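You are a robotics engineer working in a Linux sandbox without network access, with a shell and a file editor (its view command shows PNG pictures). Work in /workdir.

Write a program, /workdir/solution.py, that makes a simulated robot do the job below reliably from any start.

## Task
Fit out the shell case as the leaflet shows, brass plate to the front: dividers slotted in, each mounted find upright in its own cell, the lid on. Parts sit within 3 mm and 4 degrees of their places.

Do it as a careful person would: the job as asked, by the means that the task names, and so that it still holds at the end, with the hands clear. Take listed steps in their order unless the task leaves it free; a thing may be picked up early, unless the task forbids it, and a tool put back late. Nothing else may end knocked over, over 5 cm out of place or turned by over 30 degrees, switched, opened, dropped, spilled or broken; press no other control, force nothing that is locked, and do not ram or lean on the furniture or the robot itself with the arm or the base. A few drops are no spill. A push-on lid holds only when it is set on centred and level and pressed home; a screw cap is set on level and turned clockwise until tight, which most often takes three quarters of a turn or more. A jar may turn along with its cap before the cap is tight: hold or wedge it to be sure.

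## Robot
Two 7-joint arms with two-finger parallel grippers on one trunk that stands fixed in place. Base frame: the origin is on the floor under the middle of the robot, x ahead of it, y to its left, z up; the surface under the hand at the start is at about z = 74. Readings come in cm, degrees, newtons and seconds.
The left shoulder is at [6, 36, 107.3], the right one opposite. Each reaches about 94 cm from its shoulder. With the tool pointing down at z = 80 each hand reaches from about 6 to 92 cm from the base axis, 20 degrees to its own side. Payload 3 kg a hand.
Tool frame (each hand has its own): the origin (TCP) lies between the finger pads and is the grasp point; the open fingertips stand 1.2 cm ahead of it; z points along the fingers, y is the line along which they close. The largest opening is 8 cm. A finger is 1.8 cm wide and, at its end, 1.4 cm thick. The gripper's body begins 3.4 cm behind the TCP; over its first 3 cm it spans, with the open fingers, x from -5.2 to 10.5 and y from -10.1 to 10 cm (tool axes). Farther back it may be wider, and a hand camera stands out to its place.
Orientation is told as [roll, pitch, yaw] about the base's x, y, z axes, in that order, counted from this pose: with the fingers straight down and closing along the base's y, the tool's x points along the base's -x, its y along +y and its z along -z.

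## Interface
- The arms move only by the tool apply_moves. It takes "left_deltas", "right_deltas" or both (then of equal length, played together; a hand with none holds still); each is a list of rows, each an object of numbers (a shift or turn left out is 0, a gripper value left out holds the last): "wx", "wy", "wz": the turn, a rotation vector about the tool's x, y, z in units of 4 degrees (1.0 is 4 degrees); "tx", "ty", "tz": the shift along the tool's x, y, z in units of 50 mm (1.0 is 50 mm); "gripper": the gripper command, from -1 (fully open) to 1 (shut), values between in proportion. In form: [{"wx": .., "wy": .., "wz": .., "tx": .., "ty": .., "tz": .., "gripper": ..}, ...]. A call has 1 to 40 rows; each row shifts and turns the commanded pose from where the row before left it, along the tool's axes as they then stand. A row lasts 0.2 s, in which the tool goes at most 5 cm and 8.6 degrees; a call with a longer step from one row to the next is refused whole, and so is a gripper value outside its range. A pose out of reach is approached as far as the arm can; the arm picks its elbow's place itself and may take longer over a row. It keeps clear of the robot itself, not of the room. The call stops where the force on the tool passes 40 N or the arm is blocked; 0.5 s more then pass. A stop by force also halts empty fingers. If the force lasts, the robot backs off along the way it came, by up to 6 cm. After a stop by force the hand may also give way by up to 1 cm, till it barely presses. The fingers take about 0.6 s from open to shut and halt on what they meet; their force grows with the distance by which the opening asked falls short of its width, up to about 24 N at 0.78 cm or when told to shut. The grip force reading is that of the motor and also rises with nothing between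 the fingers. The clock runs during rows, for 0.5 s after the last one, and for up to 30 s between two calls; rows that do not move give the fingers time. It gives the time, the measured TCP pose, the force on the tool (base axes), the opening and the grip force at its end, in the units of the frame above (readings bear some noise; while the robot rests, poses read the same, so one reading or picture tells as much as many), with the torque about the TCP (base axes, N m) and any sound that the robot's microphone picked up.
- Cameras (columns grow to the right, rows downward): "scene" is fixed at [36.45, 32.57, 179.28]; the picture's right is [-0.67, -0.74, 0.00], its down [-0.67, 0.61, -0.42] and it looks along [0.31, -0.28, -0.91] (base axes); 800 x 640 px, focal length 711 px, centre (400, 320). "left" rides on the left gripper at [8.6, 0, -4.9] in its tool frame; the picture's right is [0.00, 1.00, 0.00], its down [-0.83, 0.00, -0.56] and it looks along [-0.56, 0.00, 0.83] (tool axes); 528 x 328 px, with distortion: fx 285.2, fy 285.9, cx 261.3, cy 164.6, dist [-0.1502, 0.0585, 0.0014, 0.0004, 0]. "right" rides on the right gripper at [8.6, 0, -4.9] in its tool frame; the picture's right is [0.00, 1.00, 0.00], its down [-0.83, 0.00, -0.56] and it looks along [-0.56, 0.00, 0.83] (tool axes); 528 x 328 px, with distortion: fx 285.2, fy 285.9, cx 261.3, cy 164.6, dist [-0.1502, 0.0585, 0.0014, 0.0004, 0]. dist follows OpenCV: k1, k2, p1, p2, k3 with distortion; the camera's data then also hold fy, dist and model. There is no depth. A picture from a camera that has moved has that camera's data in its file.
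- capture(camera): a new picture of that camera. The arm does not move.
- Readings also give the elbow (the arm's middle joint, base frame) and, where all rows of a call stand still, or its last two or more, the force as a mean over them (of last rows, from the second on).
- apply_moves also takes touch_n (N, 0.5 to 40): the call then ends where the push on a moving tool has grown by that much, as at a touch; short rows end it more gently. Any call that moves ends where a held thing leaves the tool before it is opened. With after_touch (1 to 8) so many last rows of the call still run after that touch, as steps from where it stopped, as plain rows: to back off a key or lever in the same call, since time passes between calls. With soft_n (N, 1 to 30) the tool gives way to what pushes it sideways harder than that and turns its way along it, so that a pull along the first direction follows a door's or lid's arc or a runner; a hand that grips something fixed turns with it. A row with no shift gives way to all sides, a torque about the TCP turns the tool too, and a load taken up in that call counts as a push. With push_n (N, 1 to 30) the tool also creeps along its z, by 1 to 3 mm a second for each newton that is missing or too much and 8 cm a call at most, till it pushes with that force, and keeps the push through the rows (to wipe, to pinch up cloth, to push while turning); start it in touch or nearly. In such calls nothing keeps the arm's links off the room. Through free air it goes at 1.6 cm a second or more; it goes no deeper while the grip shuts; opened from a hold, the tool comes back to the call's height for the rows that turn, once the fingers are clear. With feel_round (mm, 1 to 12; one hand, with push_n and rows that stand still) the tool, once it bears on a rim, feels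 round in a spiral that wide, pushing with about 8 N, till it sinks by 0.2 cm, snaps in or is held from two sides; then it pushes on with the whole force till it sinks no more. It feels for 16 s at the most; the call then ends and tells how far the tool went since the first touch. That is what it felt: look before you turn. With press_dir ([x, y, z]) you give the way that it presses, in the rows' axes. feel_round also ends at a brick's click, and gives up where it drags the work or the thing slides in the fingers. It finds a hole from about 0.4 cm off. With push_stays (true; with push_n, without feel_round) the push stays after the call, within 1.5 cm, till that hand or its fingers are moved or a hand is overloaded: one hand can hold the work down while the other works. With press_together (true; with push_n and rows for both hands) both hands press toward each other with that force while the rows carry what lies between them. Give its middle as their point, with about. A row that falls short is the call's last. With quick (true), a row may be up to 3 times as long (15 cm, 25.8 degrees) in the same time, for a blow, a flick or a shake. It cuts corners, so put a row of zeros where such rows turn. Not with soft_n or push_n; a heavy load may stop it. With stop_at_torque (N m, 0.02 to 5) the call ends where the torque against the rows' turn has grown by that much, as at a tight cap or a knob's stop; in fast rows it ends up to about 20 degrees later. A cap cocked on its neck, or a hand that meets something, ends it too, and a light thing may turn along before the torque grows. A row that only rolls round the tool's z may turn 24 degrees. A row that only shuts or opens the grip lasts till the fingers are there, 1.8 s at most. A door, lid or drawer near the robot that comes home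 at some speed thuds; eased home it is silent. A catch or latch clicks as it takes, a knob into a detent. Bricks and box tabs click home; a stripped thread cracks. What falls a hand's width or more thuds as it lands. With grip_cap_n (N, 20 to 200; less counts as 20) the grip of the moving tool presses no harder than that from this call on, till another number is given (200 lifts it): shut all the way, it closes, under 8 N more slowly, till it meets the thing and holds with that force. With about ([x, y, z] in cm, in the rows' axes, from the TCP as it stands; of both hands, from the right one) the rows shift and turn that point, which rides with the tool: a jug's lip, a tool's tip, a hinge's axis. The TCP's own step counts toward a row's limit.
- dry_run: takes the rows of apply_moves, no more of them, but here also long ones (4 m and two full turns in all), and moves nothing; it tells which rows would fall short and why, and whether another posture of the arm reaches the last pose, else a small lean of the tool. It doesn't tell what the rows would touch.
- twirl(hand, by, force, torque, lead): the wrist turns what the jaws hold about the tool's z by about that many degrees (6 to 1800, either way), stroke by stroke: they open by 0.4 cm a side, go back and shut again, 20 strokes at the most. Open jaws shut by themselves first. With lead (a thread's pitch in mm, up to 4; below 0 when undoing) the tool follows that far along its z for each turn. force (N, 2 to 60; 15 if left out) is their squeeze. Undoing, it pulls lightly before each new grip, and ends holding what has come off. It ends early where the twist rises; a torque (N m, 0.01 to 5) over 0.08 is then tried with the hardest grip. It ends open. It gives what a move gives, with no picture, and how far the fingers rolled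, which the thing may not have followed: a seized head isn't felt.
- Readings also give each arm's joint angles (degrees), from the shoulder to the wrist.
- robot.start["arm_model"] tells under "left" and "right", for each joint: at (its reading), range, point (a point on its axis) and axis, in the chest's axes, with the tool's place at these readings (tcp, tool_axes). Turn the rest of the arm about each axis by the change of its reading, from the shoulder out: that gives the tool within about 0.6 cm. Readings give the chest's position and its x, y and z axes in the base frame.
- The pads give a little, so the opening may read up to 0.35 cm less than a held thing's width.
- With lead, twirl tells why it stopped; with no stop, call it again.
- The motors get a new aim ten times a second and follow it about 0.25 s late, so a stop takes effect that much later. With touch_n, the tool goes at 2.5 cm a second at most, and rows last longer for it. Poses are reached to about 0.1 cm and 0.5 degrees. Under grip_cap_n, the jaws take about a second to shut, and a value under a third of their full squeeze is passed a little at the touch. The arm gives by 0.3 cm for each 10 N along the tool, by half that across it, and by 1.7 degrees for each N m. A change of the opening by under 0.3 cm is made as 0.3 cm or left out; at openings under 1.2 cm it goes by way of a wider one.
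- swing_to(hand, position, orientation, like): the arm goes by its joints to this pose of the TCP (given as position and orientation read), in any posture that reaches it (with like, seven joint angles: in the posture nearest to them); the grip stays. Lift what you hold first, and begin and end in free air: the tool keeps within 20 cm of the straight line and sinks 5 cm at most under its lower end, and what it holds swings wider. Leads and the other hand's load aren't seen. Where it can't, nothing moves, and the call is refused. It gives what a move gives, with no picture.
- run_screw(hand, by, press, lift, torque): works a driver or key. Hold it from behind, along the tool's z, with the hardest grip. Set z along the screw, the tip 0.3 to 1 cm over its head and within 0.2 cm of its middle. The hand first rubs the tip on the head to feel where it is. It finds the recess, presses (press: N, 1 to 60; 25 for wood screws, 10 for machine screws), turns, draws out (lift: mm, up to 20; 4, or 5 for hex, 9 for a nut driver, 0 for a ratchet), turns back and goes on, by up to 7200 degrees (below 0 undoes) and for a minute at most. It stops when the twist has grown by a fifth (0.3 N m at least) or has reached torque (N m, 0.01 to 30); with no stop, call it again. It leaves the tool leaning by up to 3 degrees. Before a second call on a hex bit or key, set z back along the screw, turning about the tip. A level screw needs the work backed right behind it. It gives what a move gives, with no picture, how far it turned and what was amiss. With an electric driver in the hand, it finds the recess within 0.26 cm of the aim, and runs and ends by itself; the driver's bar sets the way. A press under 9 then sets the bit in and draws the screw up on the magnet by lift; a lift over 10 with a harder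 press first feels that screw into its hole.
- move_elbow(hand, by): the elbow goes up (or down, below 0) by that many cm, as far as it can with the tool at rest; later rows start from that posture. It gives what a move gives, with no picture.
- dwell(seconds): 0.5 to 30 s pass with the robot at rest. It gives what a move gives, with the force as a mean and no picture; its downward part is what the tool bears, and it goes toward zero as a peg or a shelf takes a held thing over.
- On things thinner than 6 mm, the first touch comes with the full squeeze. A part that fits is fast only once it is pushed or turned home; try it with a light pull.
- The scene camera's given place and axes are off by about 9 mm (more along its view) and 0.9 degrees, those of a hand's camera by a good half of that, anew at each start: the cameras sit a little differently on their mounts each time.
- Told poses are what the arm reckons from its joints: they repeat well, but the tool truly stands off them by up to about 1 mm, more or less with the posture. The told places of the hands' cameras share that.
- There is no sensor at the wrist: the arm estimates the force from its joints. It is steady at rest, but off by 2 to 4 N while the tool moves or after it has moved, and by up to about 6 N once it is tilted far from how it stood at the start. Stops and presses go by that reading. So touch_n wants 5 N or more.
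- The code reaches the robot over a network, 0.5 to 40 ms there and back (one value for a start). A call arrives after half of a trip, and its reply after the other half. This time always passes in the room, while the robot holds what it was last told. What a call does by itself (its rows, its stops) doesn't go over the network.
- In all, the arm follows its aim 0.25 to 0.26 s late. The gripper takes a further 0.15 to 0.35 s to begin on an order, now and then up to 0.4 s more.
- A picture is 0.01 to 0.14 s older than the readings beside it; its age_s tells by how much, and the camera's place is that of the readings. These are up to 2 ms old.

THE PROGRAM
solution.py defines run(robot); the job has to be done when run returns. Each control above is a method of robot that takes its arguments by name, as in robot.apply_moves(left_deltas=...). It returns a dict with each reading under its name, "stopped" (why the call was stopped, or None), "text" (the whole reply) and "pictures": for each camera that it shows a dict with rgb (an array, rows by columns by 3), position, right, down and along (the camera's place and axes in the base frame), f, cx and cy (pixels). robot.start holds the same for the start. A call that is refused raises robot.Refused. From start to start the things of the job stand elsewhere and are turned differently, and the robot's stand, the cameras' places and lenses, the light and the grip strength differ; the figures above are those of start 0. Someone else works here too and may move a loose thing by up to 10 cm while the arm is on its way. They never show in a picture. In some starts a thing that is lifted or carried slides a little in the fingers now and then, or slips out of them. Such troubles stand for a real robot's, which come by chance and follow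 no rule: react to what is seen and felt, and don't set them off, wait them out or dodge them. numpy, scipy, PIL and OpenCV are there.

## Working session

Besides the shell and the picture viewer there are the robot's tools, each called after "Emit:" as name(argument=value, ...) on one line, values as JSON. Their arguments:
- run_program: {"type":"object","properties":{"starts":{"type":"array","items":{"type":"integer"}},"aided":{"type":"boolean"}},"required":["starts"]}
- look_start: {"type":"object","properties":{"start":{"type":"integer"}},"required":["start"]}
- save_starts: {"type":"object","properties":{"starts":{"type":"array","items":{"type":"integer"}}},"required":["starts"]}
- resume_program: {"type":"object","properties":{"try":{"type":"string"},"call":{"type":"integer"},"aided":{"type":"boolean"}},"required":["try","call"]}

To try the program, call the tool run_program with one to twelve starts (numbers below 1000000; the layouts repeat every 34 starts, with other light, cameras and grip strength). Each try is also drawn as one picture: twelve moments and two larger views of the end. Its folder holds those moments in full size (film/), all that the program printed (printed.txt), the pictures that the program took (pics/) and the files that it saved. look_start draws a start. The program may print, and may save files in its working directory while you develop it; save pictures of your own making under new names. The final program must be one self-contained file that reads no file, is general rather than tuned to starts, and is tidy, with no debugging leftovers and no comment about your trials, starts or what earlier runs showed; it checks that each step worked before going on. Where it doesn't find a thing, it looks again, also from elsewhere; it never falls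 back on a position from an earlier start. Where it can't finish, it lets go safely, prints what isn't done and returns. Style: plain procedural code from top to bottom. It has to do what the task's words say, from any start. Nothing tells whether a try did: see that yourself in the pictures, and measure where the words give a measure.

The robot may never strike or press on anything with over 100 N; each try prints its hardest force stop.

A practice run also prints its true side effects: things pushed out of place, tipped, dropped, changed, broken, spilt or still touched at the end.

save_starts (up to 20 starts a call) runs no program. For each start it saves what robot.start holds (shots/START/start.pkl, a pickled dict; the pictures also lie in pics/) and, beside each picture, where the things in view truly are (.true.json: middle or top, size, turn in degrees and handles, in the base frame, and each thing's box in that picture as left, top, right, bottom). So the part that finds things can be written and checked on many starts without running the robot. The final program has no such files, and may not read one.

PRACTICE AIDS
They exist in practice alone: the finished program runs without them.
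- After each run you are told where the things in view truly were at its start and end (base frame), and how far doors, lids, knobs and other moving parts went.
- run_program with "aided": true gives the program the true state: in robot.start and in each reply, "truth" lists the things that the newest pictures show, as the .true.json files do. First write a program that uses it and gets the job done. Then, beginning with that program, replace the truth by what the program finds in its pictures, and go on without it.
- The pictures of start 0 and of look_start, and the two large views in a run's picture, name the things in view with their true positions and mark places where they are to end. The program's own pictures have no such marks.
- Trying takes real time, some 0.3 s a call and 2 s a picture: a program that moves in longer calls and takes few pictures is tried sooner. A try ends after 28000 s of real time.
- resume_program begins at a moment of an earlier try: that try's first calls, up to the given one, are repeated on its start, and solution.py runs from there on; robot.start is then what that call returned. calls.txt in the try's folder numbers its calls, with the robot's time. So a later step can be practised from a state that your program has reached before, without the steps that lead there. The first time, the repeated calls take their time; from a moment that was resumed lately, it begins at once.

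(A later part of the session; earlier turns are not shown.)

```bash
cd /workdir; cat src/h_dividers.py
```

```text
# ---------------------------------------------------------------- the dividers

def half_turned(pose, turn):
    return pose @ flat_pose((0, 0, 0), turn)


def divider_hold(kind, ahead, height):
    """The tool on a divider's faces, its camera toward the -y end, which lies that far ahead."""
    return tool_pose((0, ahead - DIVIDER_LENGTH[kind] / 2, height), 90)


def turn_into_slot(hand, slot, hold):
    """The half turn with which a hand best brings a divider to its slot; None if it gets there with neither."""
    turn = max((0, 180), key=lambda turn: spare_reach(hand, half_turned(slot_pose(slot), turn) @ hold))
    return turn if spare_reach(hand, half_turned(slot_pose(slot), turn) @ hold) > 0.6 else None


def sees_end(hand, ahead):
    """Whether the end of a divider that a hand holds shows in its camera's picture."""
    return ahead < CAMERA_PLACE[0] - 0.85 + world["mount"][hand][4:] @ (-CAMERA_AXIS[2], CAMERA_AXIS[0])


def ways_into_slot(slot, pose, gap=DIVIDER_GAP, choices=2):
    """Hands, grips and turns that take an upright divider from a pose to a slot, the best first."""
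    kind = slot[0]
    ways = []
    for hand, flip, ahead, height, turn in product(SIDE, (0, 180), ENDS_AHEAD[kind][:choices], DIVIDER_GRIPS, (0, 180)):
        hold = divider_hold(kind, ahead, height)
        pick, place = half_turned(pose, flip) @ hold, half_turned(slot_pose(slot), turn) @ hold
        spare = min(spare_reach(hand, pick), spare_reach(hand, place))
        if spare > 0.6:
            swing = abs(tool_angles(hand, pick)[1] - tool_angles(hand, place)[1])
            merit = (min(room_round(pick, gap, kind), 0.3) - height / 10 + ahead / 50 + 0.1 * sees_end(hand, ahead)
                     - swing / 5000 + min(spare, 2) / 50)
            ways.append((merit, hand, half_turned(pose, flip), hold, turn))
    return sorted(ways, key=lambda way: -way[0])


def draw_board_near(kind):
    """Pulls a board nearer till a hand reaches its far divider from straight above."""
    hand = world["stock"][kind]
    slot = next(slot for slot in reversed(SLOTS) if slot[0] == kind)
    for _ in range(3):
        for distance in np.arange(0, MOST_PULL, 0.5):
            if ways_into_slot(slot, holder_rows(kind)[-1] @ pose_of((0.2 - distance, 0, 0)), choices=1):
                break
        if distance == 0:
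            return
        slide_board(hand, -distance - 0.6)


def locate_divider(kind):
    hand = world["stock"][kind]
    holders = carried(world["boards"][hand], (HOLDERS_AHEAD[0], 0, 2))

    def nearest(view):
        note_finds(view)
        world["lid"] = lid_in(view, world["lid"])
        return next((pose for pose in spot_dividers(view, kind, hand)
                     if all(np.linalg.norm(pose[:3, 3] - point) > 2 for point in world["loose"][kind])), None)

    return seek(f"a {kind} divider", hand, holders + (-2, 0, 0), nearest, 30)


def take_divider(hand, kind, pose, hold):
    """Grips a divider and lifts it from its holders; tells whether it is in the hand."""
    set_gap(hand, DIVIDER_GAP)
    travel(hand, pose @ pose_of((0, -2, 4.5)) @ hold)
    view = look(hand)
    seen = fit_outline([view], pose, divider_outline(kind), (0, 0, 0.5, 0.3, 0.3, 0), (12, 6))[0]
    seen, share, _ = fit_outline([view], seen, end_outline(kind, ANY_CHANGE), (0, 0, 0.5, 0.3, 0.3, 0), (4, 2))
    print("   hover", view["n"], ps(inverse(pose) @ seen), round(share, 2), _)
    if share < 0.5 or apart(seen, pose)[0] > 0.7:
        return False
    if move(hand, seen @ pose_of(UP * 2.5) @ hold, seen @ hold, step=0.5, touch_n=TOUCH):
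        settle(hand, seen @ hold)
        gap = grasp(hand); st(hand, "gripped")
        if 0.2 < gap < 0.6:
            rise(hand, seen[2, 3] + hold[2, 3] + 1.5, step=0.3)
            rise(hand, DIVIDER_CARRY)
            return True
        set_gap(hand, DIVIDER_GAP)
    rise(hand, CLEAR)
    return False


def hover_over_case(hand, goal, height, screens):
    """Carries a part to the pose that goal() gives, and looks whether the case still stands there."""
    for _ in range(3):
        travel(hand, at_height(goal(), height), height, step=3)
        view = look(hand)
        view["screens"] = screens(view["tool"])
        if check_case(view):
            return
        see_case(hand)
    raise Trouble("the case cannot be made out")


def divider_on_wall(view, kind, rough):
    """The pose of a divider that stands on a wall of the case, under the hand."""
    outline, spread = end_outline(kind, MORE_TEAL), (0, 0, 0.5, 0.15, 0.5, 0)
    fits = [fit_outline([view], rough @ pose_of((0, slid, 0)), outline, spread, (width, 10, 3, 2))
            for slid, width in ((0, 30), (0, 10), (0.6, 14), (-0.6, 14), (1.2, 14))]
    fits = [fit for fit in fits if fit[1] > 0.5 and abs((inverse(rough) @ fit[0])[0, 3]) < 0.3]
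    fit = max(fits, key=lambda fit: fit[1] + 0.2 * (fit[2][4] < 0.1) - apart(fit[0], rough)[0] / 5, default=[rough])
    print("   held", view["n"], ps(inverse(rough) @ fit[0]), fit[1:])
    return fit[0]


def gauge_divider(hand, slot, turn, hold, height):
    """Stands the held divider on a wall, which levels it, and gives the tool's pose on it."""
    kind, place, yaw = slot

    def on_wall():
        middle = np.sign(place) * np.add(CASE_HALF, CASE_INSIDE) / 2
        tops = [world["case"] @ flat_pose((*side * middle, CASE_HEIGHT), yaw + turn) for side in (-1, 1)]
        return max(tops, key=lambda top: spare_reach(hand, top @ hold)) @ hold

    hover_over_case(hand, on_wall, height, lambda tool: [divider_box(kind, tool @ inverse(hold))])
    move(hand, shifted(on_wall(), 0.3 * UP), step=0.3, touch_n=TOUCH)
    move(hand, shifted(on_wall(), -1.2 * UP), step=0.1, touch_n=JAM)
    rough = tool_now(hand) @ inverse(tool_pose((0, *hold[1:3, 3]), 90)); print("   on wall", ps(inverse(on_wall() @ inverse(hold)) @ rough))
    pose = divider_on_wall(look(hand), kind, flat_pose((*rough[:2, 3], TABLE + CASE_HEIGHT), yaw_of(rough)))
    hold = inverse(pose) @ tool_now(hand)
    rise(hand, tool_now(hand)[2, 3] + 0.8, step=0.4)
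    return hold


def lower_divider(hand, slot, turn, hold):
    """Lets one end into its slot and pushes it home, then the other; tells whether the divider slid down."""
    def stage(height, back, slant=0.0, aside=0.0, swing=0.0):
        """The tool with the divider's -y end raised, drawn back and set aside, and its other end lifted and swung."""
        end = pose_of((0, -DIVIDER_LENGTH[slot[0]] / 2, 0))
        moved = pose_of((aside, back, height), turned((slant, 0, swing)))
        return half_turned(slot_pose(slot), turn) @ end @ moved @ inverse(end) @ hold

    def rub(start, *stages):
        """Rubs what rests on an edge to and fro, so that it drops into its slot."""
        slack = world["aim"][hand] @ inverse(stage(*start))
        move(hand, *[slack @ stage(*each) for each in stages], step=0.1, turn=0.4, touch_n=JAM)

    above, inside = (CASE_DEPTH + 0.5, 0.15, 3), CASE_DEPTH - 0.55
    hover_over_case(hand, lambda: stage(*above), stage(*above)[2, 3], lambda tool: [divider_box(slot[0], tool @ inverse(hold))])
    settle(hand, stage(*above), 0.035)
    for start, *stages in (
            [(inside + 0.2, 0.15, 3, aside) for aside in (0, 0.25, -0.25, 0)],
            [(inside, 0.15, 3), (inside, -0.25, 3)],
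            [(inside, -0.2), (inside - 0.1, -0.2, 0, 0, 1.5), (inside - 0.3, -0.2, 0, 0, -1.5), (inside - 0.4, -0.2)]):
        creep(hand, stage(*start))
        rub(start, *stages); print("   step", ps(hold @ inverse(stage(0, 0)) @ tool_now(hand) @ inverse(hold)), reading(hand, "wrist_force"))
    for _ in range(2):
        creep(hand, stage(-0.2, -0.17)); print("   step D", ps(hold @ inverse(stage(0, 0)) @ tool_now(hand) @ inverse(hold)), reading(hand, "wrist_force"))
        if (tool_now(hand) - stage(0, 0))[2, 3] < 0.25:
            return True
    return False


def seat_divider(slot, hand, turn, hold):
    """Puts the held divider into its slots and lets it go; one that missed them hangs askew and is carried higher."""
    height = DIVIDER_CARRY
    for aside, along in ((0, 0), (0, 0), (0.15, 0), (-0.15, 0), (0, -0.15), (0, 0.15), (0.3, -0.1), (-0.3, -0.1)):
        hold = gauge_divider(hand, slot, turn, hold, height)
        if lower_divider(hand, slot, turn, shifted(hold, (aside, along, 0))):
            set_gap(hand, DIVIDER_GAP)
            rise(hand, CLEAR, step=0.5)
            return
        look(hand); pt(slot[0])
        height = DIVIDER_CARRY + 4
        rise(hand, height, step=0.3)
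    raise Trouble(f"a {slot[0]} divider does not go into its slots")


def locate_loose_divider(slot, point):
    """The pose of a divider that has left the fingers near a point, be it in its slot or not."""
    near = [np.array([*point[:2], TABLE + 2]) + offset for offset in ((0, 0, 0), (-5, 8, 0), (5, -8, 0))]
    for target in near + table_places(point):
        hand = nearer_hand(target)
        views = [look_from_afar(hand, target, 30, bearing(hand, target) / 3 + yaw, lean) for yaw, lean in ((-40, -4), (0, 28), (40, -4))]
        note_finds(views[1])
        world["lid"] = lid_in(views[1], world["lid"])
        world["case"] = case_in(views[1], world["case"])
        pose = spot_loose_divider(views, slot, target)
        print("FALLEN", views[0]["n"], None if pose is None else ps(pose @ pose_of(UP * 1.3))); pt(slot[0])
        if pose is not None:
            return pose
    raise Trouble(f"a {slot[0]} divider is nowhere to be seen")


def grip_fallen(hand, tool, gap, width):
    """Comes down along the tool's axis, grips something that wide and lifts it; tells whether it did."""
    set_gap(hand, gap)
    above = tool @ pose_of(-3.5 * UP)
    travel(hand, above, CLEAR + 2)
    settle(hand, above)
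    creep(hand, tool, step=0.35)
    st(hand, "at fallen %.2f" % apart(tool_now(hand), tool)[0])
    if (apart(tool_now(hand), tool)[0] < 0.5 and abs(set_gap(hand, max(width - 0.7, 0), grip_cap_n=20) - width) < 0.4
            and abs(grasp(hand, grip_cap_n=200) - width) < 0.3):
        st(hand, "gripped")
        rise(hand, tool[2, 3] + 3, step=0.4)
        rise(hand, CLEAR + 2)
        return True
    st(hand, "missed")
    set_gap(hand, gap, grip_cap_n=200)
    move(hand, above, step=0.5)
    return False


def ways_to_hand_over(slot, pose):
    """For a lying divider: a hand that takes it by its edges, and how the other hand then gets it by its faces."""
    kind = slot[0]
    ways = []
    for giver, flip, from_end, camera in product(SIDE, (0, 180), (0.7, 1.3, 2.2, 3.5, 4.5, 5.7), (1, -1)):
        lying = half_turned(pose, flip)
        down, along = np.array([-np.sign(lying[2, 0]), 0, 0]), np.array([0, camera, 0])
        grip = pose_of((0, DIVIDER_LENGTH[kind] / 2 - from_end, DIVIDER_HEIGHT / 2) + down * (DIVIDER_THICK / 2 + 0.15 - FINGERTIP),
                       np.array([along, np.cross(down, along), down]).T)
        ahead, or_else = ENDS_AHEAD[kind]
        apart_enough = DIVIDER_LENGTH[kind] - from_end - ahead > 9
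        hold = divider_hold(kind, ahead if apart_enough and sees_end(OTHER[giver], ahead) else or_else, DIVIDER_GRIPS[0])
        meeting = min((pose_of(HANDOVER, turned((45 * SIDE[giver], 0, 0)) @ turned(UP * yaw)) for yaw in (90, -90)),
                      key=lambda each: (each @ grip)[2, 2])
        turn = turn_into_slot(OTHER[giver], slot, hold)
        if turn is not None and spare_reach(giver, lying @ grip) > 0.4:
            room = room_round(shifted(lying @ grip, 0.45 * UP), LYING_GAP)
            if room > 0.03:
                ways.append((min(room, 0.25) + 0.03 * camera - abs(from_end - 2) / 50, giver, lying, grip, meeting, hold, turn))
    return sorted(ways, key=lambda way: -way[0])


def hand_over(giver, grip, meeting, hold):
    """The other hand takes the divider over in the air; tells whether it has it."""
    taker = OTHER[giver]
    gives, takes = meeting @ grip, meeting @ hold
    rise(giver, HANDOVER[2] - 4, step=3)
    move(giver, gives, step=3, turn=5, rest=3)
    settle(giver, gives)
    set_gap(taker, 7.5)
    move(taker, takes @ pose_of(-9 * UP), takes @ pose_of(-3 * UP), step=3, rest=3)
    settle(taker, takes @ pose_of(-3 * UP))
    st(giver, "giver %.2f %.2f" % apart(tool_now(giver), gives)); look(taker)
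    taken = creep(taker, takes, step=0.5) and 0.2 < grasp(taker) < 0.6
    st(taker, "taker %.2f %.2f" % apart(tool_now(taker), takes))
    leaver, world["holding"] = (giver, taker) if taken else (taker, giver)
    set_gap(leaver, 4.5)
    back = world["aim"][leaver] @ pose_of(-8 * UP)
    move(leaver, back, step=1.5)
    move(leaver, shifted(back, (0, SIDE[leaver] * 20, 0)))
    park(leaver)
    return taken


def squared_up(pose):
    """The upright or lying pose by which a loose divider is gripped, and by how much it leans off that."""
    roll = np.degrees(np.arctan2(pose[2, 0], pose[2, 2]))
    lean = roll if abs(roll) < 40 else roll - 90 * np.sign(roll)
    rest = lean if abs(lean) < 13 else lean - 12 * np.sign(lean)
    middle = pose_of(UP * DIVIDER_HEIGHT / 2)
    return nudged(pose @ middle, (0, rest, 0, 0, 0, 0)) @ inverse(middle), abs(rest)


def ways_for_loose(slot, pose):
    """The ways to take a loose divider for which the fingers have room."""
    level, lean = squared_up(pose)
    if tilt_of(level) > 45:
        return ways_to_hand_over(slot, level)
    gap = DIVIDER_GAP + np.radians(lean) * DIVIDER_HEIGHT
    return [(*way, gap) for way in ways_into_slot(slot, level, gap) if room_round(way[2] @ way[3], gap) > 0]


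def take_loose_divider(kind, way):
    """Picks up a divider however it rests; gives the hand, its turn and its hold, or None if that failed."""
    if tilt_of(way[2]) <= 45:
        _, hand, pose, hold, turn, gap = way
        return (hand, turn, hold) if grip_fallen(hand, pose @ hold, gap, DIVIDER_THICK) else None
    _, giver, pose, grip, meeting, hold, turn = way
    if not grip_fallen(giver, pose @ grip, LYING_GAP, DIVIDER_HEIGHT):
        return None
    if not any(hand_over(giver, grip, meeting, hold) for _ in range(2)):
        raise Trouble(f"a {kind} divider cannot be handed over")
    return OTHER[giver], turn, hold


def shift_divider(kind, pose, attempt):
    """Slides a divider that the fingers cannot take: nearer if it is out of reach, or else along its length."""
    middle = pose @ pose_of(UP * DIVIDER_HEIGHT / 2)
    level = flat_pose(middle[:3, 3] - 0.1 * UP, wrapped(heading(middle[:3, 1]) - 90, 180))
    hand, end = nearer_hand(level[:3, 3]), DIVIDER_LENGTH[kind] / 2
    before = world["boards"][hand]

    def room(side):
        return min(room_round(level @ tool_pose((0, y, FINGERTIP + 0.4)), 0) for y in (-side * (end + 2.3), side * (end + 2.5)))

    if spare_reach(hand, level @ tool_pose((0, 0, FINGERTIP))) < 0.5:
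        shove(hand, level @ pose_of((DIVIDER_HEIGHT / 2, 0, 0)), (-3, 0, 0))
    else:
        side = max((-SIDE[hand], SIDE[hand])[::(-1) ** (attempt // 3)], key=lambda side: min(room(side), 0.1))
        shove(hand, level @ pose_of((0, -side * end, 0)), (0, 4.5 * side, 0), 0.1)
    survey(hand)
    world["drawn"][hand] += (before - world["boards"][hand])[0, 3]


def take_stock_divider(slot, attempt):
    """Takes a divider from its holders; gives the hand, its turn and its hold, or None if that failed."""
    ways = ways_into_slot(slot, locate_divider(slot[0]))
    if not ways:
        draw_board_near(slot[0])
        return None
    merit, hand, pose, hold, turn = ways[attempt // 2 % len(ways)]
    print("divider", slot, hand, "merit %.2f" % merit, ps(pose), hold[2, 3], turn)
    return (hand, turn, hold) if take_divider(hand, slot[0], pose, hold) else None


def sits_in_slot(slot, pose):
    ends = [(0, side * DIVIDER_LENGTH[slot[0]] / 2, DIVIDER_HEIGHT / 2) for side in (-1, 1)]
    seen = carried(inverse(slot_pose(slot)) @ pose, ends)
    return np.all(np.abs(seen[seen[:, 1].argsort()] - ends) < (0.6, 3.0, 0.6)) and tilt_of(pose) < 30


def slot_divider(slot):
    """Fits a divider into a slot; one that was dropped goes first, if the fingers can get at it."""
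    kind, loose, misses = slot[0], world["loose"][slot[0]], 0
    for attempt in range(14):
        pose, ways = None, []
        if loose:
            pose = locate_loose_divider(slot, loose.pop())
            if sits_in_slot(slot, pose):
                world["slotted"].append(slot); print("RESULT divider", ps(inverse(slot_pose(slot)) @ pose))
                return
            loose.append(pose[:3, 3])
            ways = [] if misses > 1 and squared_up(pose)[1] > 3 else ways_for_loose(slot, pose); print("   ways", [float(round(way[0], 2)) for way in ways[:6]], "tilt %.0f" % tilt_of(pose))
        if not ways and world["taken"][kind] == len(HOLDERS_AHEAD):
            shift_divider(kind, pose, attempt)
            misses = 0
            continue
        try:
            held = take_loose_divider(kind, ways[attempt // 3 % len(ways)]) if ways else take_stock_divider(slot, attempt)
            if held is None:
                misses += 1
                continue
            seat_divider(slot, *held)
            left_at = slot_pose(slot)
        except Slipped as slip:
            left_at = slip.args[0] @ pose_of((-2, 0, 0))
        if ways:
            loose.pop()
        else:
            world["taken"][kind] += 1
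        loose.append(left_at[:3, 3])
    raise Trouble(f"a {kind} divider does not go into its slots")
```

```bash
cd /workdir; cat src/i_finds.py
```

```text
# ---------------------------------------------------------------- the finds

def cell_pose(name):
    row, column = divmod(FINDS.index(name), 3)
    return nudged(world["case"], (0, 0, 0, (1 - row) * CELL_PITCH[0], (1 - column) * CELL_PITCH[1], CASE_FLOOR))


def nearest_board(point):
    return min(world["boards"].values(), key=lambda board: beyond_edge(board, BOARD_HALF, point))


def off_board(pose):
    return beyond_edge(nearest_board(pose[:3, 3]), BOARD_HALF, pose[:3, 3])


def resting(pose):
    """How a find lies at this place: on a board, on the table, or leaning on a board's edge."""
    point, board = pose[:3, 3], nearest_board(pose[:3, 3])
    over = off_board(pose)
    if beyond_edge(world["case"], CASE_INSIDE, point) < 0:
        return flat_pose((*point[:2], TABLE + CASE_FLOOR), yaw_of(pose))
    if over < 0 or over > MOUNT_RADIUS:
        return flat_pose((*point[:2], TABLE + BOARD_THICK * (over < 0)), yaw_of(pose))
    downhill = unit(np.array([beyond_edge(board, BOARD_HALF, point + 0.01 * axis) - over for axis in np.eye(3)]))
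    slope = np.arctan(BOARD_THICK / (over + 0.95 * MOUNT_RADIUS))
    return pose_of((*point[:2], TABLE + MOUNT_RADIUS * np.sin(slope)),
                   turned(np.degrees(slope) * np.cross(UP, downhill)) @ turned(UP * yaw_of(pose)))


def measure_find(view, name, pose):
    """A find's pose from a view from above, if it is there."""
    for _ in range(2):
        pose = fit_outline([view], resting(pose), round_outline(name), (0, 0, 0, 1, 1, 0), (12, 8, 6))[0]
        pose, share = fit_find(view, name, pose, find_outline(name))
    print("   measure", name, view["n"], ps(pose), round(share, 2), "off %.1f" % off_board(pose))
    return resting(pose) if share > 0.55 else None


def locate_find(name):
    """Looks at a loose find from above, seeking it first if need be; notes its neighbours too."""
    for _ in range(4):
        if name not in world["finds"]:
            world["finds"][name] = seek(f"the {name}", "right", beside_case("right"),
                                        lambda view: note_finds(view).get(name))
        rough = world["finds"].pop(name)
        view = look_from_above(nearer_hand(rough[:3, 3]), rough[:3, 3])
        if name in note_finds(view) and apart(world["finds"][name], rough)[0] < 1.5:
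            pose = measure_find(view, name, world["finds"].pop(name))
            if pose is not None:
                world["finds"][name] = pose
                return pose
    raise Trouble(f"the {name} cannot be made out")


def find_hold(yaw, height=FIND_GRIPS[0]):
    return tool_pose(UP * height, yaw)


def ways_into_cell(name, pose):
    """Hands and grips that take a find from a pose straight to its cell, each with its merit."""
    turns = range(0, 360, 72) if name in FIVEFOLD else (0,)
    ways = []
    for hand, turn, yaw in product(SIDE, turns, CELL_YAWS):
        twist = SCALLOP_TWIST * ("scallop" in name and wrapped(yaw, 180) > 0)
        start = nudged(pose, (0, 0, turn - twist, 0, 0, 0))
        pick, place = start @ find_hold(yaw), cell_pose(name) @ find_hold(yaw)
        if min(spare_reach(hand, pick), spare_reach(hand, place)) > 0.7:
            swing = abs(tool_angles(hand, pick)[1] - tool_angles(hand, place)[1])
            ways.append((min(room_round(pick, FIND_GAP, name), 0.8) - swing / 1000 - 0.2 * (twist > 0), hand, start, find_hold(yaw)))
    return sorted(ways, key=lambda way: -way[0])


def ease_into_cell(name, pose):
    """The merit of the best way from a pose to the find's cell; below 0 if there is none."""
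    ways = ways_into_cell(name, pose) if tilt_of(pose) < 1 and abs(off_board(pose)) > 0.5 else []
    return ways[0][0] if ways else -1.0


def way_to_free_spot(name, pose):
    """A hand, a grip and a clear spot on a board from which a find can go on to its cell."""
    holds = [find_hold(yaw, height) for yaw in range(0, 360, 10) for height in FIND_GRIPS]
    grips = [(min(room_round(pose @ hold, FIND_GAP, name), 0.8) - hold[2, 3] / 2, hand, hold)
             for hand, hold in product(SIDE, holds) if spare_reach(hand, pose @ hold) > 0.7]
    if not grips:
        raise Trouble(f"the {name} is out of reach")
    _, hand, hold = max(grips, key=lambda grip: grip[0] + 0.02 * (grip[1] == nearer_hand(pose[:3, 3])))
    placers = [each for each in SIDE if any(spare_reach(each, cell_pose(name) @ find_hold(yaw)) > 0.7 for yaw in CELL_YAWS)]
    others = np.array([other[:3, 3] for each, other in world["finds"].items() if each != name] + [(0, 0, 0)])
    board = nearest_board(pose[:3, 3])
    spots = []
    for point in plane_points(nudged(board, (0, 0, 0, -5, 0, BOARD_THICK)), (9.5, 10.5), 0.5).reshape(-1, 3):
        free = min(np.linalg.norm((others - point)[:, :2], axis=1).min(), beyond_edge(world["case"], CASE_HALF, point) + 1.3)
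        onward = any(spare_reach(each, pose_of(point) @ find_hold(bearing(each, point))) > 1.5 for each in placers)
        spots.append((min(free, 6.6) + 2 * (onward and free > 4.8) - 0.01 * np.linalg.norm(point - pose[:3, 3]), point))
    for _, point in sorted(spots, key=lambda spot: -spot[0])[:200]:
        goals = [flat_pose(point, yaw_of(pose) + turn) for turn in sorted(range(-180, 180, 15), key=abs)]
        goals = [goal for goal in goals if spare_reach(hand, goal @ hold) > 0.7 and room_round(goal @ hold, FIND_GAP, name) > 0.35]
        if goals:
            return hand, hold, max(goals, key=lambda goal: min(ease_into_cell(name, goal), 0.5))
    raise Trouble(f"there is no room to set the {name} down")


def take_find(hand, pose, hold):
    """Grips a find and lifts it; gives the tool's pose on it, or None if it was not where it had been."""
    set_gap(hand, FIND_GAP)
    hover = pose @ pose_of(UP * 3.0) @ hold
    travel(hand, hover)
    view = look(hand)
    seen, share, _ = fit_outline([view], pose, mount_outline, (0, 0, 0, 0.3, 0.3, 0), (14, 8, 4, 3))
    print("   hover", view["n"], ps(inverse(pose) @ seen), round(share, 2))
    if share < 0.35 or apart(seen, pose)[0] > 0.5:
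        return None
    if not move(hand, seen @ pose_of(UP * 2.5) @ hold, seen @ hold, step=0.5, touch_n=TOUCH):
        st(hand, "touched")
        rise(hand, CLEAR)
        return None
    settle(hand, seen @ hold)
    width = grasp(hand, FIND_SQUEEZE)
    st(hand, "gripped")
    if not FIND_SQUEEZE + 0.2 < width < 2 * MOUNT_RADIUS + 0.5:
        set_gap(hand, FIND_GAP)
        rise(hand, CLEAR)
        return None
    grip = inverse(tool_now(hand)) @ seen
    grip[1, 3] = 0
    rise(hand, FIND_CARRY)
    return inverse(grip)


def set_find_down(hand, hold, spots):
    """Sets the held find on the first of the spots where nothing lies under it."""
    for spot in spots:
        rise(hand, FIND_CARRY)
        travel(hand, at_height(spot @ hold, FIND_CARRY), FIND_CARRY, step=3)
        move(hand, shifted(spot @ hold, -0.2 * UP), step=0.3, touch_n=TOUCH)
        st(hand, "set down")
        if (tool_now(hand) - spot @ hold)[2, 3] < 0.7:
            break
    set_gap(hand, FIND_GAP)
    rise(hand, CLEAR)
    return spot


def lower_into_cell(hand, name, hold):
    """Lets the held find down as far as the fingers fit into its cell, and lets it go."""
    hover_over_case(hand, lambda: cell_pose(name) @ hold, FIND_CARRY, lambda tool: []); pt(name)
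    tips = TIPS_IN_MIDDLE if name == FINDS[4] else TIPS_AT_WALL
    goal = at_height(cell_pose(name) @ hold, TABLE + CASE_FLOOR + tips + FINGERTIP)
    above = at_height(goal, TABLE + CASE_HEIGHT + FINGERTIP + 0.2)
    move(hand, above, step=0.5, touch_n=TOUCH)
    settle(hand, above)
    ok = creep(hand, goal, step=0.4)
    settle(hand, goal, 0.04, 2)
    print("   in cell", ok, ps(hold @ inverse(goal) @ tool_now(hand) @ inverse(hold)), reading(hand, "wrist_force"), reading(hand, "finger_gap"))
    set_gap(hand, max(reading(hand, "finger_gap") + 0.2, 3.86))
    rise(hand, FIND_CARRY, step=0.4)


def find_in_cell(view, name):
    """A find's pose in its cell, if the view shows it there; its mount is lost in the shade."""
    cell = cell_pose(name)
    points = plane_points(shifted(cell, UP * RIM_HEIGHT), (3.8, 4.2), 0.06)
    colours = top_view(view, points)[0]
    view = dict(view, image=view["image"] * max(CELL_LIGHT / np.median(colours.max(-1)), 1))
    likeness = (np.log(colours.max(-1) + 4) if name in PALE else
                -10 * np.linalg.norm(tints(colours) - FIND_LOOKS[name][:3], axis=-1))

    def rim(x, y):
        beyond = beyond_rim(name, x + 1j * y)
        return [evenly(np.abs(beyond + 0.2) < 0.17) - evenly(np.abs(beyond - 0.12) < 0.09)]

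    scores, _ = pattern_scores(likeness, 0.06, 2.3, rim, range(0, 360, 6))
    scores[beyond_edge(cell, (1.2, 1.6), points) > 0] = -np.inf
    pose = flat_pose((*points.reshape(-1, 3)[scores.argmax(), :2], cell[2, 3]), yaw_of(cell))
    pose, share = fit_find(view, name, pose, shell_outline(name))
    print("   CELL", name, view.get("n"), ps(inverse(cell) @ pose), "score %.2f share %.2f" % (scores.max(), share))
    return flat_pose((*pose[:2, 3], cell[2, 3]), yaw_of(pose)) if share > 0.5 else None


def see_in_cell(hand, name):
    """The pose of a find in its cell, or None if neither camera shows it there."""
    for camera in (hand, OTHER[hand]):
        view = look_from_above(camera, cell_pose(name)[:3, 3])
        if not check_case(view):
            see_case(camera)
            view = look_from_above(camera, cell_pose(name)[:3, 3])
        pose = find_in_cell(view, name); pt(name)
        if pose is not None:
            return pose
    return None


def slide_fingers(hand, goal):
    """Brings pressing fingers to the goal's place and yaw, at the height that they press at."""
    for gain in (1.0, 0.7, 0.7, 0.7):
        now = tool_now(hand)
        shift, turn = (goal - now)[:3, 3] * (1, 1, 0), wrapped(tool_angles(hand, goal)[1] - tool_angles(hand, now)[1])
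        if np.linalg.norm(shift) < 0.03 and abs(turn) < 0.3:
            return
        aim = shifted(world["aim"][hand], gain * shift) @ flat_pose((0, 0, 0), -gain * turn)
        if not move(hand, aim, step=0.06, rest=2, touch_n=JAM):
            return


def room_in_cell(name, spot):
    """How far the shut fingers at a spot may move before they come too near a side of the find's cell."""
    tips, at_rim = (carried(spot, list(product((-FINGER_HALF, FINGER_HALF), (-half, half), (0,))))
                    for half in (FINGER_THICK, FINGER_THICK + 0.2 * ("whelk" in name)))
    return -max(*beyond_edge(cell_pose(name), CELL_HALF, tips), *beyond_edge(world["case"], CASE_INSIDE, at_rim)) - 0.12


def spots_beside_whelk(pose):
    """The tall whelk would tip under the fingers, so they bear on its mount; gives merits and spots."""
    spots = []
    for side, angle, along in product((-1, 1), range(-12, 49, 6), np.linspace(-1.2, 1.2, 7)):
        beside = flat_pose((0, 0, 0), side * angle)
        out = (shell_corners("beige whelk") @ beside[:3, 0] * side).max() + FINGER_HALF + 0.17
        spots.append((along / 10 - abs(angle) / 100, pose @ beside @ pose_of((side * out, along, 0))))
    return spots


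def spots_behind(name, pose, shift):
    """Spots behind the top of a find from which the fingers drive it along a shift, with their merits."""
    spots = []
    for angle, less in product(range(-60, 61, 6), np.arange(0, 0.9, 0.1)):
        way = turned(UP * angle) @ unit(shift) @ pose[:3, :3]
        back = FINGER_HALF + 0.7 - 0.3 * way[0] * (name.split()[-1] in HINGE) - less
        spots.append((np.cos(np.radians(angle)) - 2 * less, pose @ flat_pose(-back * way, heading(way))))
    return spots


def press_on_find(name, spot):
    """Presses the shut fingertips on a find at a spot; gives the hand and whether they bear on it."""
    pose_over = [spot @ tool_pose(UP * (CASE_DEPTH + FINGERTIP + 0.3), yaw) for yaw in (0, 180)]
    hand, over = max(product(SIDE, pose_over), key=lambda way: spare_reach(*way))
    travel(hand, shifted(over, UP))
    set_gap(hand, 0.1)
    move(hand, over, step=0.3, touch_n=TOUCH)
    settle(hand, over)
    floor = spot[2, 3] + FINGERTIP
    if creep(hand, at_height(over, floor + SHELL_TOP), 0.5):
        move(hand, at_height(world["aim"][hand], floor + MOUNT_HEIGHT - 0.5), step=0.1, touch_n=TOUCH)
    print("   press", hand, ps(inverse(cell_pose(name)) @ spot), "tips %.2f" % (tool_now(hand)[2, 3] - floor))
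    bears = tool_now(hand)[2, 3] - floor < (MOUNT_HEIGHT + 0.3 if "whelk" in name else SHELL_TOP - 0.1)
    if bears:
        move(hand, shifted(world["aim"][hand], -0.3 * UP), step=0.15)
    return hand, bears


def push_find(name, pose, shift):
    """Slides a find in its cell; gives the hand that did it."""
    def merit(entry):
        value, spot = entry
        return value + 20 * min(room_in_cell(name, spot), 0) + 2 * min(room_in_cell(name, shifted(spot, shift)), 0)

    _, spot = max(spots_beside_whelk(pose) if "whelk" in name else spots_behind(name, pose, shift), key=merit)
    shift = shift + unit(shift) * min(room_in_cell(name, shifted(spot, shift)), 0)
    hand, bears = press_on_find(name, spot)
    if bears:
        slide_fingers(hand, shifted(tool_now(hand), shift))
    return hand


def twist_find(name, pose, turn):
    """Turns a find while sliding it in circles, which frees it from the felt's hold; gives the hand."""
    def room(spot):
        return min(room_in_cell(name, pose @ flat_pose((0, 0, 0), part * turn) @ inverse(pose) @ spot) for part in (0, 0.5, 1))

    spots = spots_beside_whelk(pose) if "whelk" in name else [(0, pose)]
    _, spot = max(spots, key=lambda entry: entry[0] + 3 * min(room(entry[1]), 0.4))
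    radius, count = np.clip(room(spot), 0.1, 0.4), 12 * int(np.ceil(abs(turn) / 4))
    hand, bears = press_on_find(name, spot)
    aim, pressed = (inverse(pose) @ each for each in (world["aim"][hand], tool_now(hand)))
    way = [pose @ flat_pose(turned(UP * 30 * k)[:, 0] * radius * min(k / 3, (count - k) / 3, 1), turn * k / count) @ aim
           for k in range(1, count + 1)]
    if bears and move(hand, *way, rest=2, touch_n=JAM):
        slide_fingers(hand, pose @ flat_pose((0, 0, 0), turn) @ pressed)
    return hand


def find_error(name, pose):
    """The shift and the turn that would take a find to its place."""
    turn = yaw_of(inverse(pose) @ cell_pose(name))
    return (cell_pose(name) - pose)[:3, 3], wrapped(turn, 72 if name in FIVEFOLD else 360)


def true_up_find(hand, name):
    """Pushes and twists a find in its cell till it sits right; False if it is not in its cell.

    What the find lags behind the fingers is added the next time.
    """
    shift_lag, turn_lag = -0.08, 0.0
    pose = see_in_cell(hand, name)
    for attempt in range(24):
        if pose is None:
            return False
        shift, turn = find_error(name, pose)
        most_off, most_turn = np.add(FIND_OFF, np.multiply(FIND_OFF_LATER, min(attempt / 6, 1)))
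        if np.linalg.norm(shift) < most_off and abs(turn) < most_turn:
            return True
        twisting = abs(turn) >= most_turn and np.linalg.norm(shift) < 0.4
        if twisting:
            hand = twist_find(name, pose, np.clip(turn + np.sign(turn) * turn_lag, -30, 30))
        else:
            hand = push_find(name, pose, shift + unit(shift) * shift_lag)
        print("   preload", (world["aim"][hand] - tool_now(hand))[:3, 3], reading(hand, "wrist_force"))
        move(hand, shifted(world["aim"][hand], 0.8 * UP), step=0.15)
        pose = see_in_cell(hand, name)
        if pose is not None: print("RES", name, "twist" if twisting else "push", "lag %.2f %.1f wanted" % (shift_lag, turn_lag), shift[:2], "%.1f left" % turn, find_error(name, pose)[0][:2], "%.1f" % find_error(name, pose)[1])
        if pose is not None and twisting:
            turn_lag = np.clip(turn_lag + find_error(name, pose)[1] * np.sign(turn), 0, 6)
        elif pose is not None:
            shift_lag = np.clip(shift_lag + find_error(name, pose)[0] @ unit(shift), -0.12, 0.35)
    print(f"The {name} may sit a little off its place.")
    return pose is not None


def relay_find(name, pose):
    hand, hold, goal = way_to_free_spot(name, pose)
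    print("relay", name, hand, ps(goal))
    try:
        hold = take_find(hand, pose, hold)
        if hold is not None:
            world["finds"][name] = set_find_down(hand, hold, [goal, pose])
    except Slipped:
        world["finds"][name] = resting(pose_of(tool_now(hand)[:3, 3]))


def tidy_finds():
    """Sets the finds that hang over a board's edge, or lie off it, flat on the board."""
    for name in FINDS:
        for _ in range(3):
            if name in world["finds"] and off_board(world["finds"][name]) < -1.2:
                break
            pose = locate_find(name)
            if off_board(pose) < -0.7:
                break
            relay_find(name, pose)


def carry_find(name, pose):
    """Takes a find to its cell and notes where it was left; gives the hand that did it."""
    merit, hand, start, hold = ways_into_cell(name, pose)[0]
    print("place", name, hand, "merit %.2f" % merit, "yaw %.0f" % yaw_of(hold @ pose_of((0, 0, 0), TOOL_DOWN)))
    try:
        hold = take_find(hand, start, hold)
        if hold is None:
            return hand
        lower_into_cell(hand, name, hold)
    except Slipped:
        set_gap(hand, 3.9)
        rise(hand, CLEAR)
    world["finds"][name] = resting(pose_of(tool_now(hand)[:3, 3]))
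    return hand


def place_find(name, may_wait=False):
    """Puts a find into its cell; one that has to be set down and gripped anew may wait for more room."""
    for _ in range(8):
        pose = locate_find(name)
        hand = nearer_hand(pose[:3, 3])
        if apart(pose, cell_pose(name))[0] > 2.5:
            if ease_into_cell(name, pose) >= (0.3 if may_wait else 0.1):
                hand = carry_find(name, pose)
            elif may_wait:
                return
            else:
                relay_find(name, pose)
        if apart(world["finds"][name], cell_pose(name))[0] < 6 and true_up_find(hand, name):
            del world["finds"][name]
            world["placed"].append(name)
            return
    raise Trouble(f"the {name} is not in its cell")


def place_finds():
    for may_wait, name in product((True, True, False), FINDS):
        if name not in world["placed"]:
            place_find(name, may_wait)
```

```bash
cd /workdir; cat src/j_lid.py src/k_main.py src/dbg.py; cat mk.sh; cat full.py; cat t44.py
```

```text
# ---------------------------------------------------------------- the lid

def lid_seat(turn=0):
    return world["case"] @ flat_pose((0, 0, CASE_HEIGHT - LID_LIP), turn)


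def ways_onto_case(pose):
    """Hands, grips and turns that take the lid to the case, the best first; the camera looks down from a corner."""
    ways = []
    for hand, yaw, turn in product(SIDE, (48, -48, 132, -132), (0, 180)):
        hold = tool_pose(UP * KNOB_GRIP, yaw, KNOB_LEAN)
        pick, place = pose @ hold, lid_seat(turn) @ hold
        spare = min(spare_reach(hand, pick), spare_reach(hand, place))
        if spare > 0.7:
            yaws = [tool_angles(hand, each)[1] for each in (pick, place)]
            ways.append((abs(yaws[0] - yaws[1]) + abs(yaws[1]) / 5 - 30 * min(spare, 4), hand, hold, turn))
    return sorted(ways, key=lambda way: way[0])


def take_lid(hand, pose, hold):
    """Grips the lid's knob and lifts it; tells whether it is in the hand."""
    set_gap(hand, 4)
    travel(hand, pose @ pose_of(UP * 4.5) @ hold)
    view = look(hand)
    seen, share, _ = fit_outline([view], pose, lid_outline, (0.1, 0.1, 0.5, 0.3, 0.3, 0.05), (12, 6, 3, 2))
    print("   hover", view["n"], ps(inverse(pose) @ seen), round(share, 2), _); pt("glazed")
    if share < 0.5 or apart(seen, pose)[0] > 0.7:
        return False
    if move(hand, seen @ pose_of(UP * 2.5) @ hold, seen @ hold, step=0.5, touch_n=TOUCH):
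        settle(hand, seen @ hold)
        gap = grasp(hand); st(hand, "gripped")
        if 1.4 < gap < 2.1:
            rise(hand, LID_CARRY, step=0.5)
            return True
        set_gap(hand, 4)
    rise(hand, CLEAR)
    return False


def lid_in_hand(view, hold):
    """The pose of the held lid, which may have slid down in the fingers."""
    expected = view["tool"] @ inverse(hold)
    fits = [fit_outline([view], shifted(expected, -slid * UP), lid_outline, (1, 1, 2, 0.3, 0.3, 0.3), widths)
            for slid, widths in product((0, -0.5, 0.5, 1), ((6, 3, 2), (24, 12, 6, 3, 2)))]
    held, share, _ = max(fits, key=lambda fit: fit[1] - apart(fit[0], expected)[0] / 5)
    print("   held", view["n"], ps(hold @ inverse(view["tool"]) @ held), round(share, 2), _); pt("glazed")
    return held if share > 0.5 else expected


def line_up_lid(hand, turn, hold):
    """Holds the lid just over the case and measures both through its glass.

    Gives the tool's pose on the lid, or None if the case is not where it was.
    """
    travel(hand, at_height(lid_seat(turn) @ hold, LID_CARRY), LID_CARRY, step=2)
    hold = inverse(lid_in_hand(look(hand), hold)) @ tool_now(hand)
    move(hand, shifted(lid_seat(turn), UP * (LID_LIP + 0.7)) @ hold, step=0.4, touch_n=TOUCH)
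    view = look(hand)
    held = lid_in_hand(view, hold)
    view["screens"] = frame_boxes(held, LID_FRAME, LID_TOP)
    return inverse(held) @ view["tool"] if check_case(view, grid_outline) else None


def lower_lid(hand, turn, hold):
    """Presses the held lid down into the case, circling where it catches on the rim; tells whether it went home."""
    seat = lid_seat(turn) @ hold
    above = shifted(seat, UP * (LID_LIP + 0.2))
    move(hand, above, step=0.3, touch_n=TOUCH)
    settle(hand, above, 0.035)
    for radius, most in ((0, 0.22), (0.1, 0.3), (0.2, 0.36)):
        if radius:
            pressing = at_height(seat, tool_now(hand)[2, 3] - 0.15)
            move(hand, *[shifted(pressing, radius * turned(UP * 30 * k)[:, 0]) for k in range(13)], pressing, touch_n=JAM)
        ok = creep(hand, shifted(seat, -0.3 * UP), 0.2)
        st(hand, "lid down %s %s" % (radius, ps(inverse(lid_seat(turn)) @ tool_now(hand) @ inverse(hold))))
        if (tool_now(hand) - seat)[2, 3] < most:
            return True
    return False


def seat_lid(hand, turn, hold):
    """Puts the held lid on; if the case has moved, the lid goes back and the case is sought anew."""
    for _ in range(3):
        hold = line_up_lid(hand, turn, hold)
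        if hold is None:
            put_back(hand)
            see_case(hand)
            return
        if lower_lid(hand, turn, hold):
            break
    set_gap(hand, 4)
    rise(hand, CLEAR + 2)
    world["lid"] = lid_seat()


def put_lid_on():
    for attempt in range(8):
        world["lid"] = seek("the lid", nearer_hand(world["lid"][:3, 3]), world["lid"][:3, 3], lid_in, 28)
        off = inverse(lid_seat()) @ world["lid"]; print("lid at", ps(off))
        if np.all(np.abs(off[:3, 3]) < (0.5, 0.5, 0.2)) and tilt_of(off) < 0.7 and abs(wrapped(yaw_of(off), 180)) < 2:
            world["shut"] = True
            return
        ways = ways_onto_case(world["lid"])
        if not ways:
            raise Trouble("the lid is out of reach")
        _, hand, hold, turn = ways[attempt // 2 % len(ways)]
        try:
            if take_lid(hand, world["lid"], hold):
                seat_lid(hand, turn, hold)
        except Slipped:
            world["lid"] = at_height(tool_now(hand) @ inverse(hold), TABLE)
    raise Trouble("the lid is not on")


# ---------------------------------------------------------------- the job

def look_round():
    """Finds the case, the boards, the lid and the finds, and calibrates both hand cameras."""
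    for hand in SIDE:
        park(hand)
    frames = spot_frames(look("scene"))
    world["case"] = frames.get("case", flat_pose((*WORK_MIDDLE, TABLE)))
    world["lid"] = frames.get("lid")
    match_arms({hand: calibrate(hand) for hand in SIDE})
    for hand in SIDE:
        survey(hand)
    if len(world["stock"]) < len(DIVIDER_LENGTH):
        raise Trouble("the dividers are not where their boards are")
    if world["lid"] is None:
        world["lid"] = seek("the lid", "left", beside_case("left"), lid_in)


def draw_work_near():
    distance = min(world["case"][0, 3] - CASE_WORKS_AT, MOST_PULL)
    if distance > 1:
        slide_case(-distance)
    for kind in DIVIDER_LENGTH:
        draw_board_near(kind)


def put_case_back():
    if world["drawn"]["case"] > MAY_STAY + 0.3:
        slide_case(world["drawn"]["case"] - MAY_STAY + 0.2)


def put_work_back():
    put_case_back()
    for hand in [*SIDE] * 3:
        if world["drawn"][hand] > MAY_STAY / 2:
            slide_board(hand, world["drawn"][hand])


def check_finds():
    for name in FINDS:
        if not true_up_find(nearer_hand(cell_pose(name)[:3, 3]), name):
            world["placed"].remove(name)
            place_find(name)


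def do_job():
    look_round(); mark("looked")
    tidy_finds(); mark("tidied")
    draw_work_near(); mark("drawn")
    for slot in SLOTS:
        slot_divider(slot)
    mark("slotted")
    place_finds(); mark("placed")
    put_case_back()
    check_finds(); mark("checked")
    put_lid_on(); mark("shut")


def let_go():
    """Sets down whatever a hand still holds, and clears both hands away."""
    if world["holding"] is not None:
        with suppress(Slipped):
            put_back(world["holding"])
    for hand in SIDE:
        rise(hand, CLEAR + 4)
    for hand in SIDE:
        park(hand)


def undone():
    return ([f"a {slot[0]} divider" for slot in SLOTS if slot not in world["slotted"]]
            + [f"the {name}" for name in FINDS if name not in world["placed"]] + ["the lid"] * (not world["shut"]))


def run(robot):
    cameras = ("scene", *SIDE)
    world.update(robot=robot, reply=robot.start, holding=None, boards={}, stock={}, finds={},
                 taken={kind: 0 for kind in DIVIDER_LENGTH}, loose={kind: [] for kind in DIVIDER_LENGTH},
                 slotted=[], placed=[], shut=False, drawn={"case": 0.0, "left": 0.0, "right": 0.0},
                 mount={camera: np.zeros(6) for camera in cameras}, skew={camera: np.eye(4) for camera in cameras},
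                 gains={camera: np.ones(3, np.float32) for camera in cameras})
    world["aim"] = {hand: tool_now(hand) for hand in SIDE}
    for stage in (do_job, put_work_back):
        try:
            stage()
        except (Trouble, robot.Refused) as trouble:
            print(f"Stopped: {trouble}. Not fitted: {', '.join(undone()) or 'nothing'}.")
        let_go()


# ---- development shim
import pickle as _pk, base64 as _b64, zlib as _zl
_n = [0]; _calls = [0]
class _Counter:
    def __init__(self, robot): self._r = robot
    def __getattr__(self, k):
        f = getattr(self._r, k)
        if not callable(f) or isinstance(f, type): return f
        def g(*a, **kw):
            _calls[0] += 1
            return f(*a, **kw)
        return g
def _keep(): return {k: x for k, x in world.items() if k not in ("robot", "reply")}
def look(camera):
    r = world["robot"].capture(camera=camera)
    picture = r["pictures"][camera]
    v = view_of(picture, camera) if camera == "scene" else view_of(picture, camera, tool_now(camera), reading(camera, "finger_gap"))
    _n[0] += 1
    v["n"] = _n[0]
    world["truth"] = r.get("truth")
    _pk.dump(dict(picture=picture, camera=camera, tool=v["tool"], gap=v["gap"], world=_keep(), time=world["reply"]["time"], call=_calls[0]), open("v%03d.pkl" % _n[0], "wb"))
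    return v
def mark(tag):
    print("MARK", tag, "call", _calls[0], "t=%.0f" % world["reply"]["time"])
    _pk.dump(dict(world=_keep(), call=_calls[0]), open("m_%s.pkl" % tag.replace(" ", "_"), "wb"))
np.set_printoptions(precision=2, suppress=True, linewidth=160)
def ps(T):
    t, y = tilt_and_yaw(T)
    return "[%.2f %.2f %.2f | y %.2f t %.2f %.2f]" % (*T[:3, 3], y, t[0], t[1])
def st(h, tag=""):
    print("  ", tag, h, "t=%.0f" % world["reply"]["time"], ps(tool_now(h) @ pose_of((0, 0, 0), TOOL_DOWN)), "F", reading(h, "wrist_force"), "gap", reading(h, "finger_gap"), reading(h, "grasp_force"), (world["reply"]["stopped"] or "")[:60], [v for k, v in world["reply"].items() if "sound" in k or "heard" in k] or "")
def truths(name, src=None):
    return [t for t in (src or world.get("truth") or []) if name in t["name"]]
def pt(name):
    for t in truths(name): print("      T", t["name"], t["centre"], wrapped(t["yaw"] + 90), t["tilt"])
def begin(robot, state=None):
    world.update(robot=_Counter(robot), reply=robot.start, mount={c: np.zeros(6) for c in ("left", "right", "scene")}, gains={c: np.ones(3, np.float32) for c in ("left", "right", "scene")}, skew={c: np.eye(4) for c in ("left", "right", "scene")},
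                 boards={}, finds={}, holding=None, shut=False, stock={"long":"left","short":"right"}, lid=flat_pose((0,0,0)), placed=[], slotted=[], taken={"long":0,"short":0}, loose={"long":[],"short":[]}, drawn={"case": 0, "left": 0, "right": 0}, tag="")
    world["aim"] = {h: tool_now(h) for h in SIDE}
    if state:
        d = _pk.loads(_zl.decompress(_b64.b64decode(state))); world.update(d["world"]); _calls[0] = d["call"]
_send = send
def send(hand, rows, **options):
    stopped = _send(hand, rows, **options)
    r = world["reply"]
    snd = [str(v) for k, v in r.items() if ("sound" in k or "heard" in k) and v]
    snd += [l[:120] for l in r["text"].splitlines() if any(w in l.lower() for w in ("thud", "sound", "microph", "heard"))]
    if (stopped and "changed by as much" not in stopped) or snd:
        print("EVENT call", _calls[0], "t=%.0f" % r["time"], hand, ps(tool_now(hand) @ pose_of((0, 0, 0), TOOL_DOWN)), "gap", reading(hand, "finger_gap"), (stopped or "")[:150], snd)
    return stopped
_run = run
_slips = [0]
def dbg_slip(hand):
    at = tool_now(hand)[:3, 3]
    world["robot"].dwell(seconds=1); v = look("scene")
    T = sorted(world.get("truth") or [], key=lambda t: np.hypot(*(np.array(t["centre"]) - at)[:2]))
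    T = [t for t in T if "board" not in t["name"] and "shell case" not in t["name"]]
    _slips[0] += 1
    print("EVENT slip", _slips[0], "view", v["n"], at, "; ".join("%s %s y%d t%d" % (t["name"].replace("mounted ", ""), t["centre"], wrapped(t["yaw"] + 90), t["tilt"]) for t in T[:2]))
    mark("slip%d" % _slips[0])
_inject = dict(rng=None, left=0, at=None, held=0.0, p=0.0, span=(0, 20))
_send2 = send
def send(hand, rows, **options):
    """practice only: lets the held part go at a random moment"""
    J = _inject
    if J["rng"] is None or world["holding"] != hand or "gripper" in rows[0]:
        if world["holding"] is None: J["at"] = None
        return _send2(hand, rows, **options)
    if J["at"] is None:
        J["at"] = J["rng"].integers(*J["span"]) if J["left"] > 0 and J["rng"].random() < J["p"] else 10 ** 6
    if J["at"] >= len(rows):
        J["at"] -= len(rows)
        return _send2(hand, rows, **options)
    k = J["at"]; J["left"] -= 1; J["at"] = None
    gap = reading(hand, "finger_gap") + 0.45
    rows = [dict(r) for r in rows[:k + 4]]
    rows[k]["gripper"] = float(1 - 2 * gap / MAX_GAP)
    world["reply"] = world["robot"].apply_moves(**{f"{hand}_deltas": rows + [{"tx": 0.0}] * 4})
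    world["reply"] = world["robot"].apply_moves(**{f"{hand}_deltas": [{"gripper": float(1 - 2 * world["empty gap"] / MAX_GAP)}] * 3})
    print("EVENT injected", hand, ps(tool_now(hand) @ pose_of((0, 0, 0), TOOL_DOWN)), "gap", reading(hand, "finger_gap"))
    if reading(hand, "finger_gap") > world["empty gap"] + 0.15: J["at"] = 10 ** 6
    return "injected"
_send3 = send
_elb = {"left": 52, "right": 52}
def send(hand, rows, **options):
    s = _send3(hand, rows, **options)
    e = SIDE[hand] * reading(hand, "elbow")[1]
    if e > _elb[hand] + 2:
        _elb[hand] = e; print("EVENT elbow", hand, reading(hand, "elbow"), reading(hand, "joint angles"), reading(hand, "position"))
    return s
#!/bin/bash
# usage: mk.sh experiment.py
cd /workdir; cat src/[a-z]_*.py src/dbg.py "$@" > solution.py; python3 -m py_compile solution.py
def run(robot):
    try:
        _run(_Counter(robot))
        mark("end")
    except Exception:
        import traceback; traceback.print_exc(file=__import__("sys").stdout)
    print("\n" * 2500)
from dv import *
import os
PADT, PADZ = 1.0, 1.0
def finger_outline(eye):
    across, along, ahead = np.eye(3)
    return np.vstack([e for side in (-1,1) for e in (
        straight_edge((FINGER_HALF, side*(MAX_GAP/2+PADT), 0.2), ahead, 0.55, side*along, BRIGHTER, 0.1),
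        straight_edge((FINGER_HALF, side*(MAX_GAP/2+0.55), PADZ), along, 0.3, ahead, BRIGHTER, 0.06))])
def own_views(views): return [{**{k:x for k,x in v.items() if k!='open'}, "told": NOM, "tool":None} for v in views]
import pickle
def _nom():
    T=[]
    for r in sorted(glob.glob('runs/058_*')):
        for n in range(2,60,3):
            v=getv(r,n)
            if v['tool'] is not None: T.append(inverse(v["tool"])@v["told"])
    T=np.array(T); print('nominal',np.round(T.mean(0),4).tolist(), T[:,:3,3].std(0))
    return pose_of(T[:,:3,3].mean(0), Rotation.from_matrix(T[:,:3,:3]).mean().as_matrix())
NOM=_nom()
def cal_sets():
    for r in sorted(glob.glob('runs/05[4568]_*')):
        cams=[]
        for n in range(1,26):
            if not os.path.exists('%s/v%03d.pkl'%(r,n)): break
            cams.append(pickle.load(open('%s/v%03d.pkl'%(r,n),'rb'))['camera'])
        a=cams.index('right'); b=cams.index('left',a)
        if a<5: continue
        L=[l for l in open(r+'/printed.txt') if l.startswith('calibrate')]
        for hand,e in (('left',a),('right',b)):
            l=[x for x in L if hand in x][-1]
            nums=[float(x) for x in l.replace('[',' ').replace(']',' ').replace('|',' ').split() if x[-1].isdigit()]
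            yield r,hand,list(range(e-4,e+1)),nums[0],np.array(nums[1:7]),flat_pose(nums[7:10],nums[10])
if __name__=='__main__':
    out=[]
    for r,hand,ns,share,mount,case in cal_sets():
        views=[getv(r,n) for n in ns]; world['mount'][hand]=mount.copy()
        own=own_views(views)
        _,s,_=fit_outline(own,np.eye(4),finger_outline,np.zeros(6),(14,6,3,2),(0,0,0,.5,.5,.5))
        d=world['mount'][hand]-mount; out.append((*d[3:],s,share))
        if np.abs(d[3]-0)>0.13 or s<0.8: print(r,hand,share,d[3:],round(s,2))
    out=np.array(out); print(len(out),np.median(out,0),out.std(0))
```

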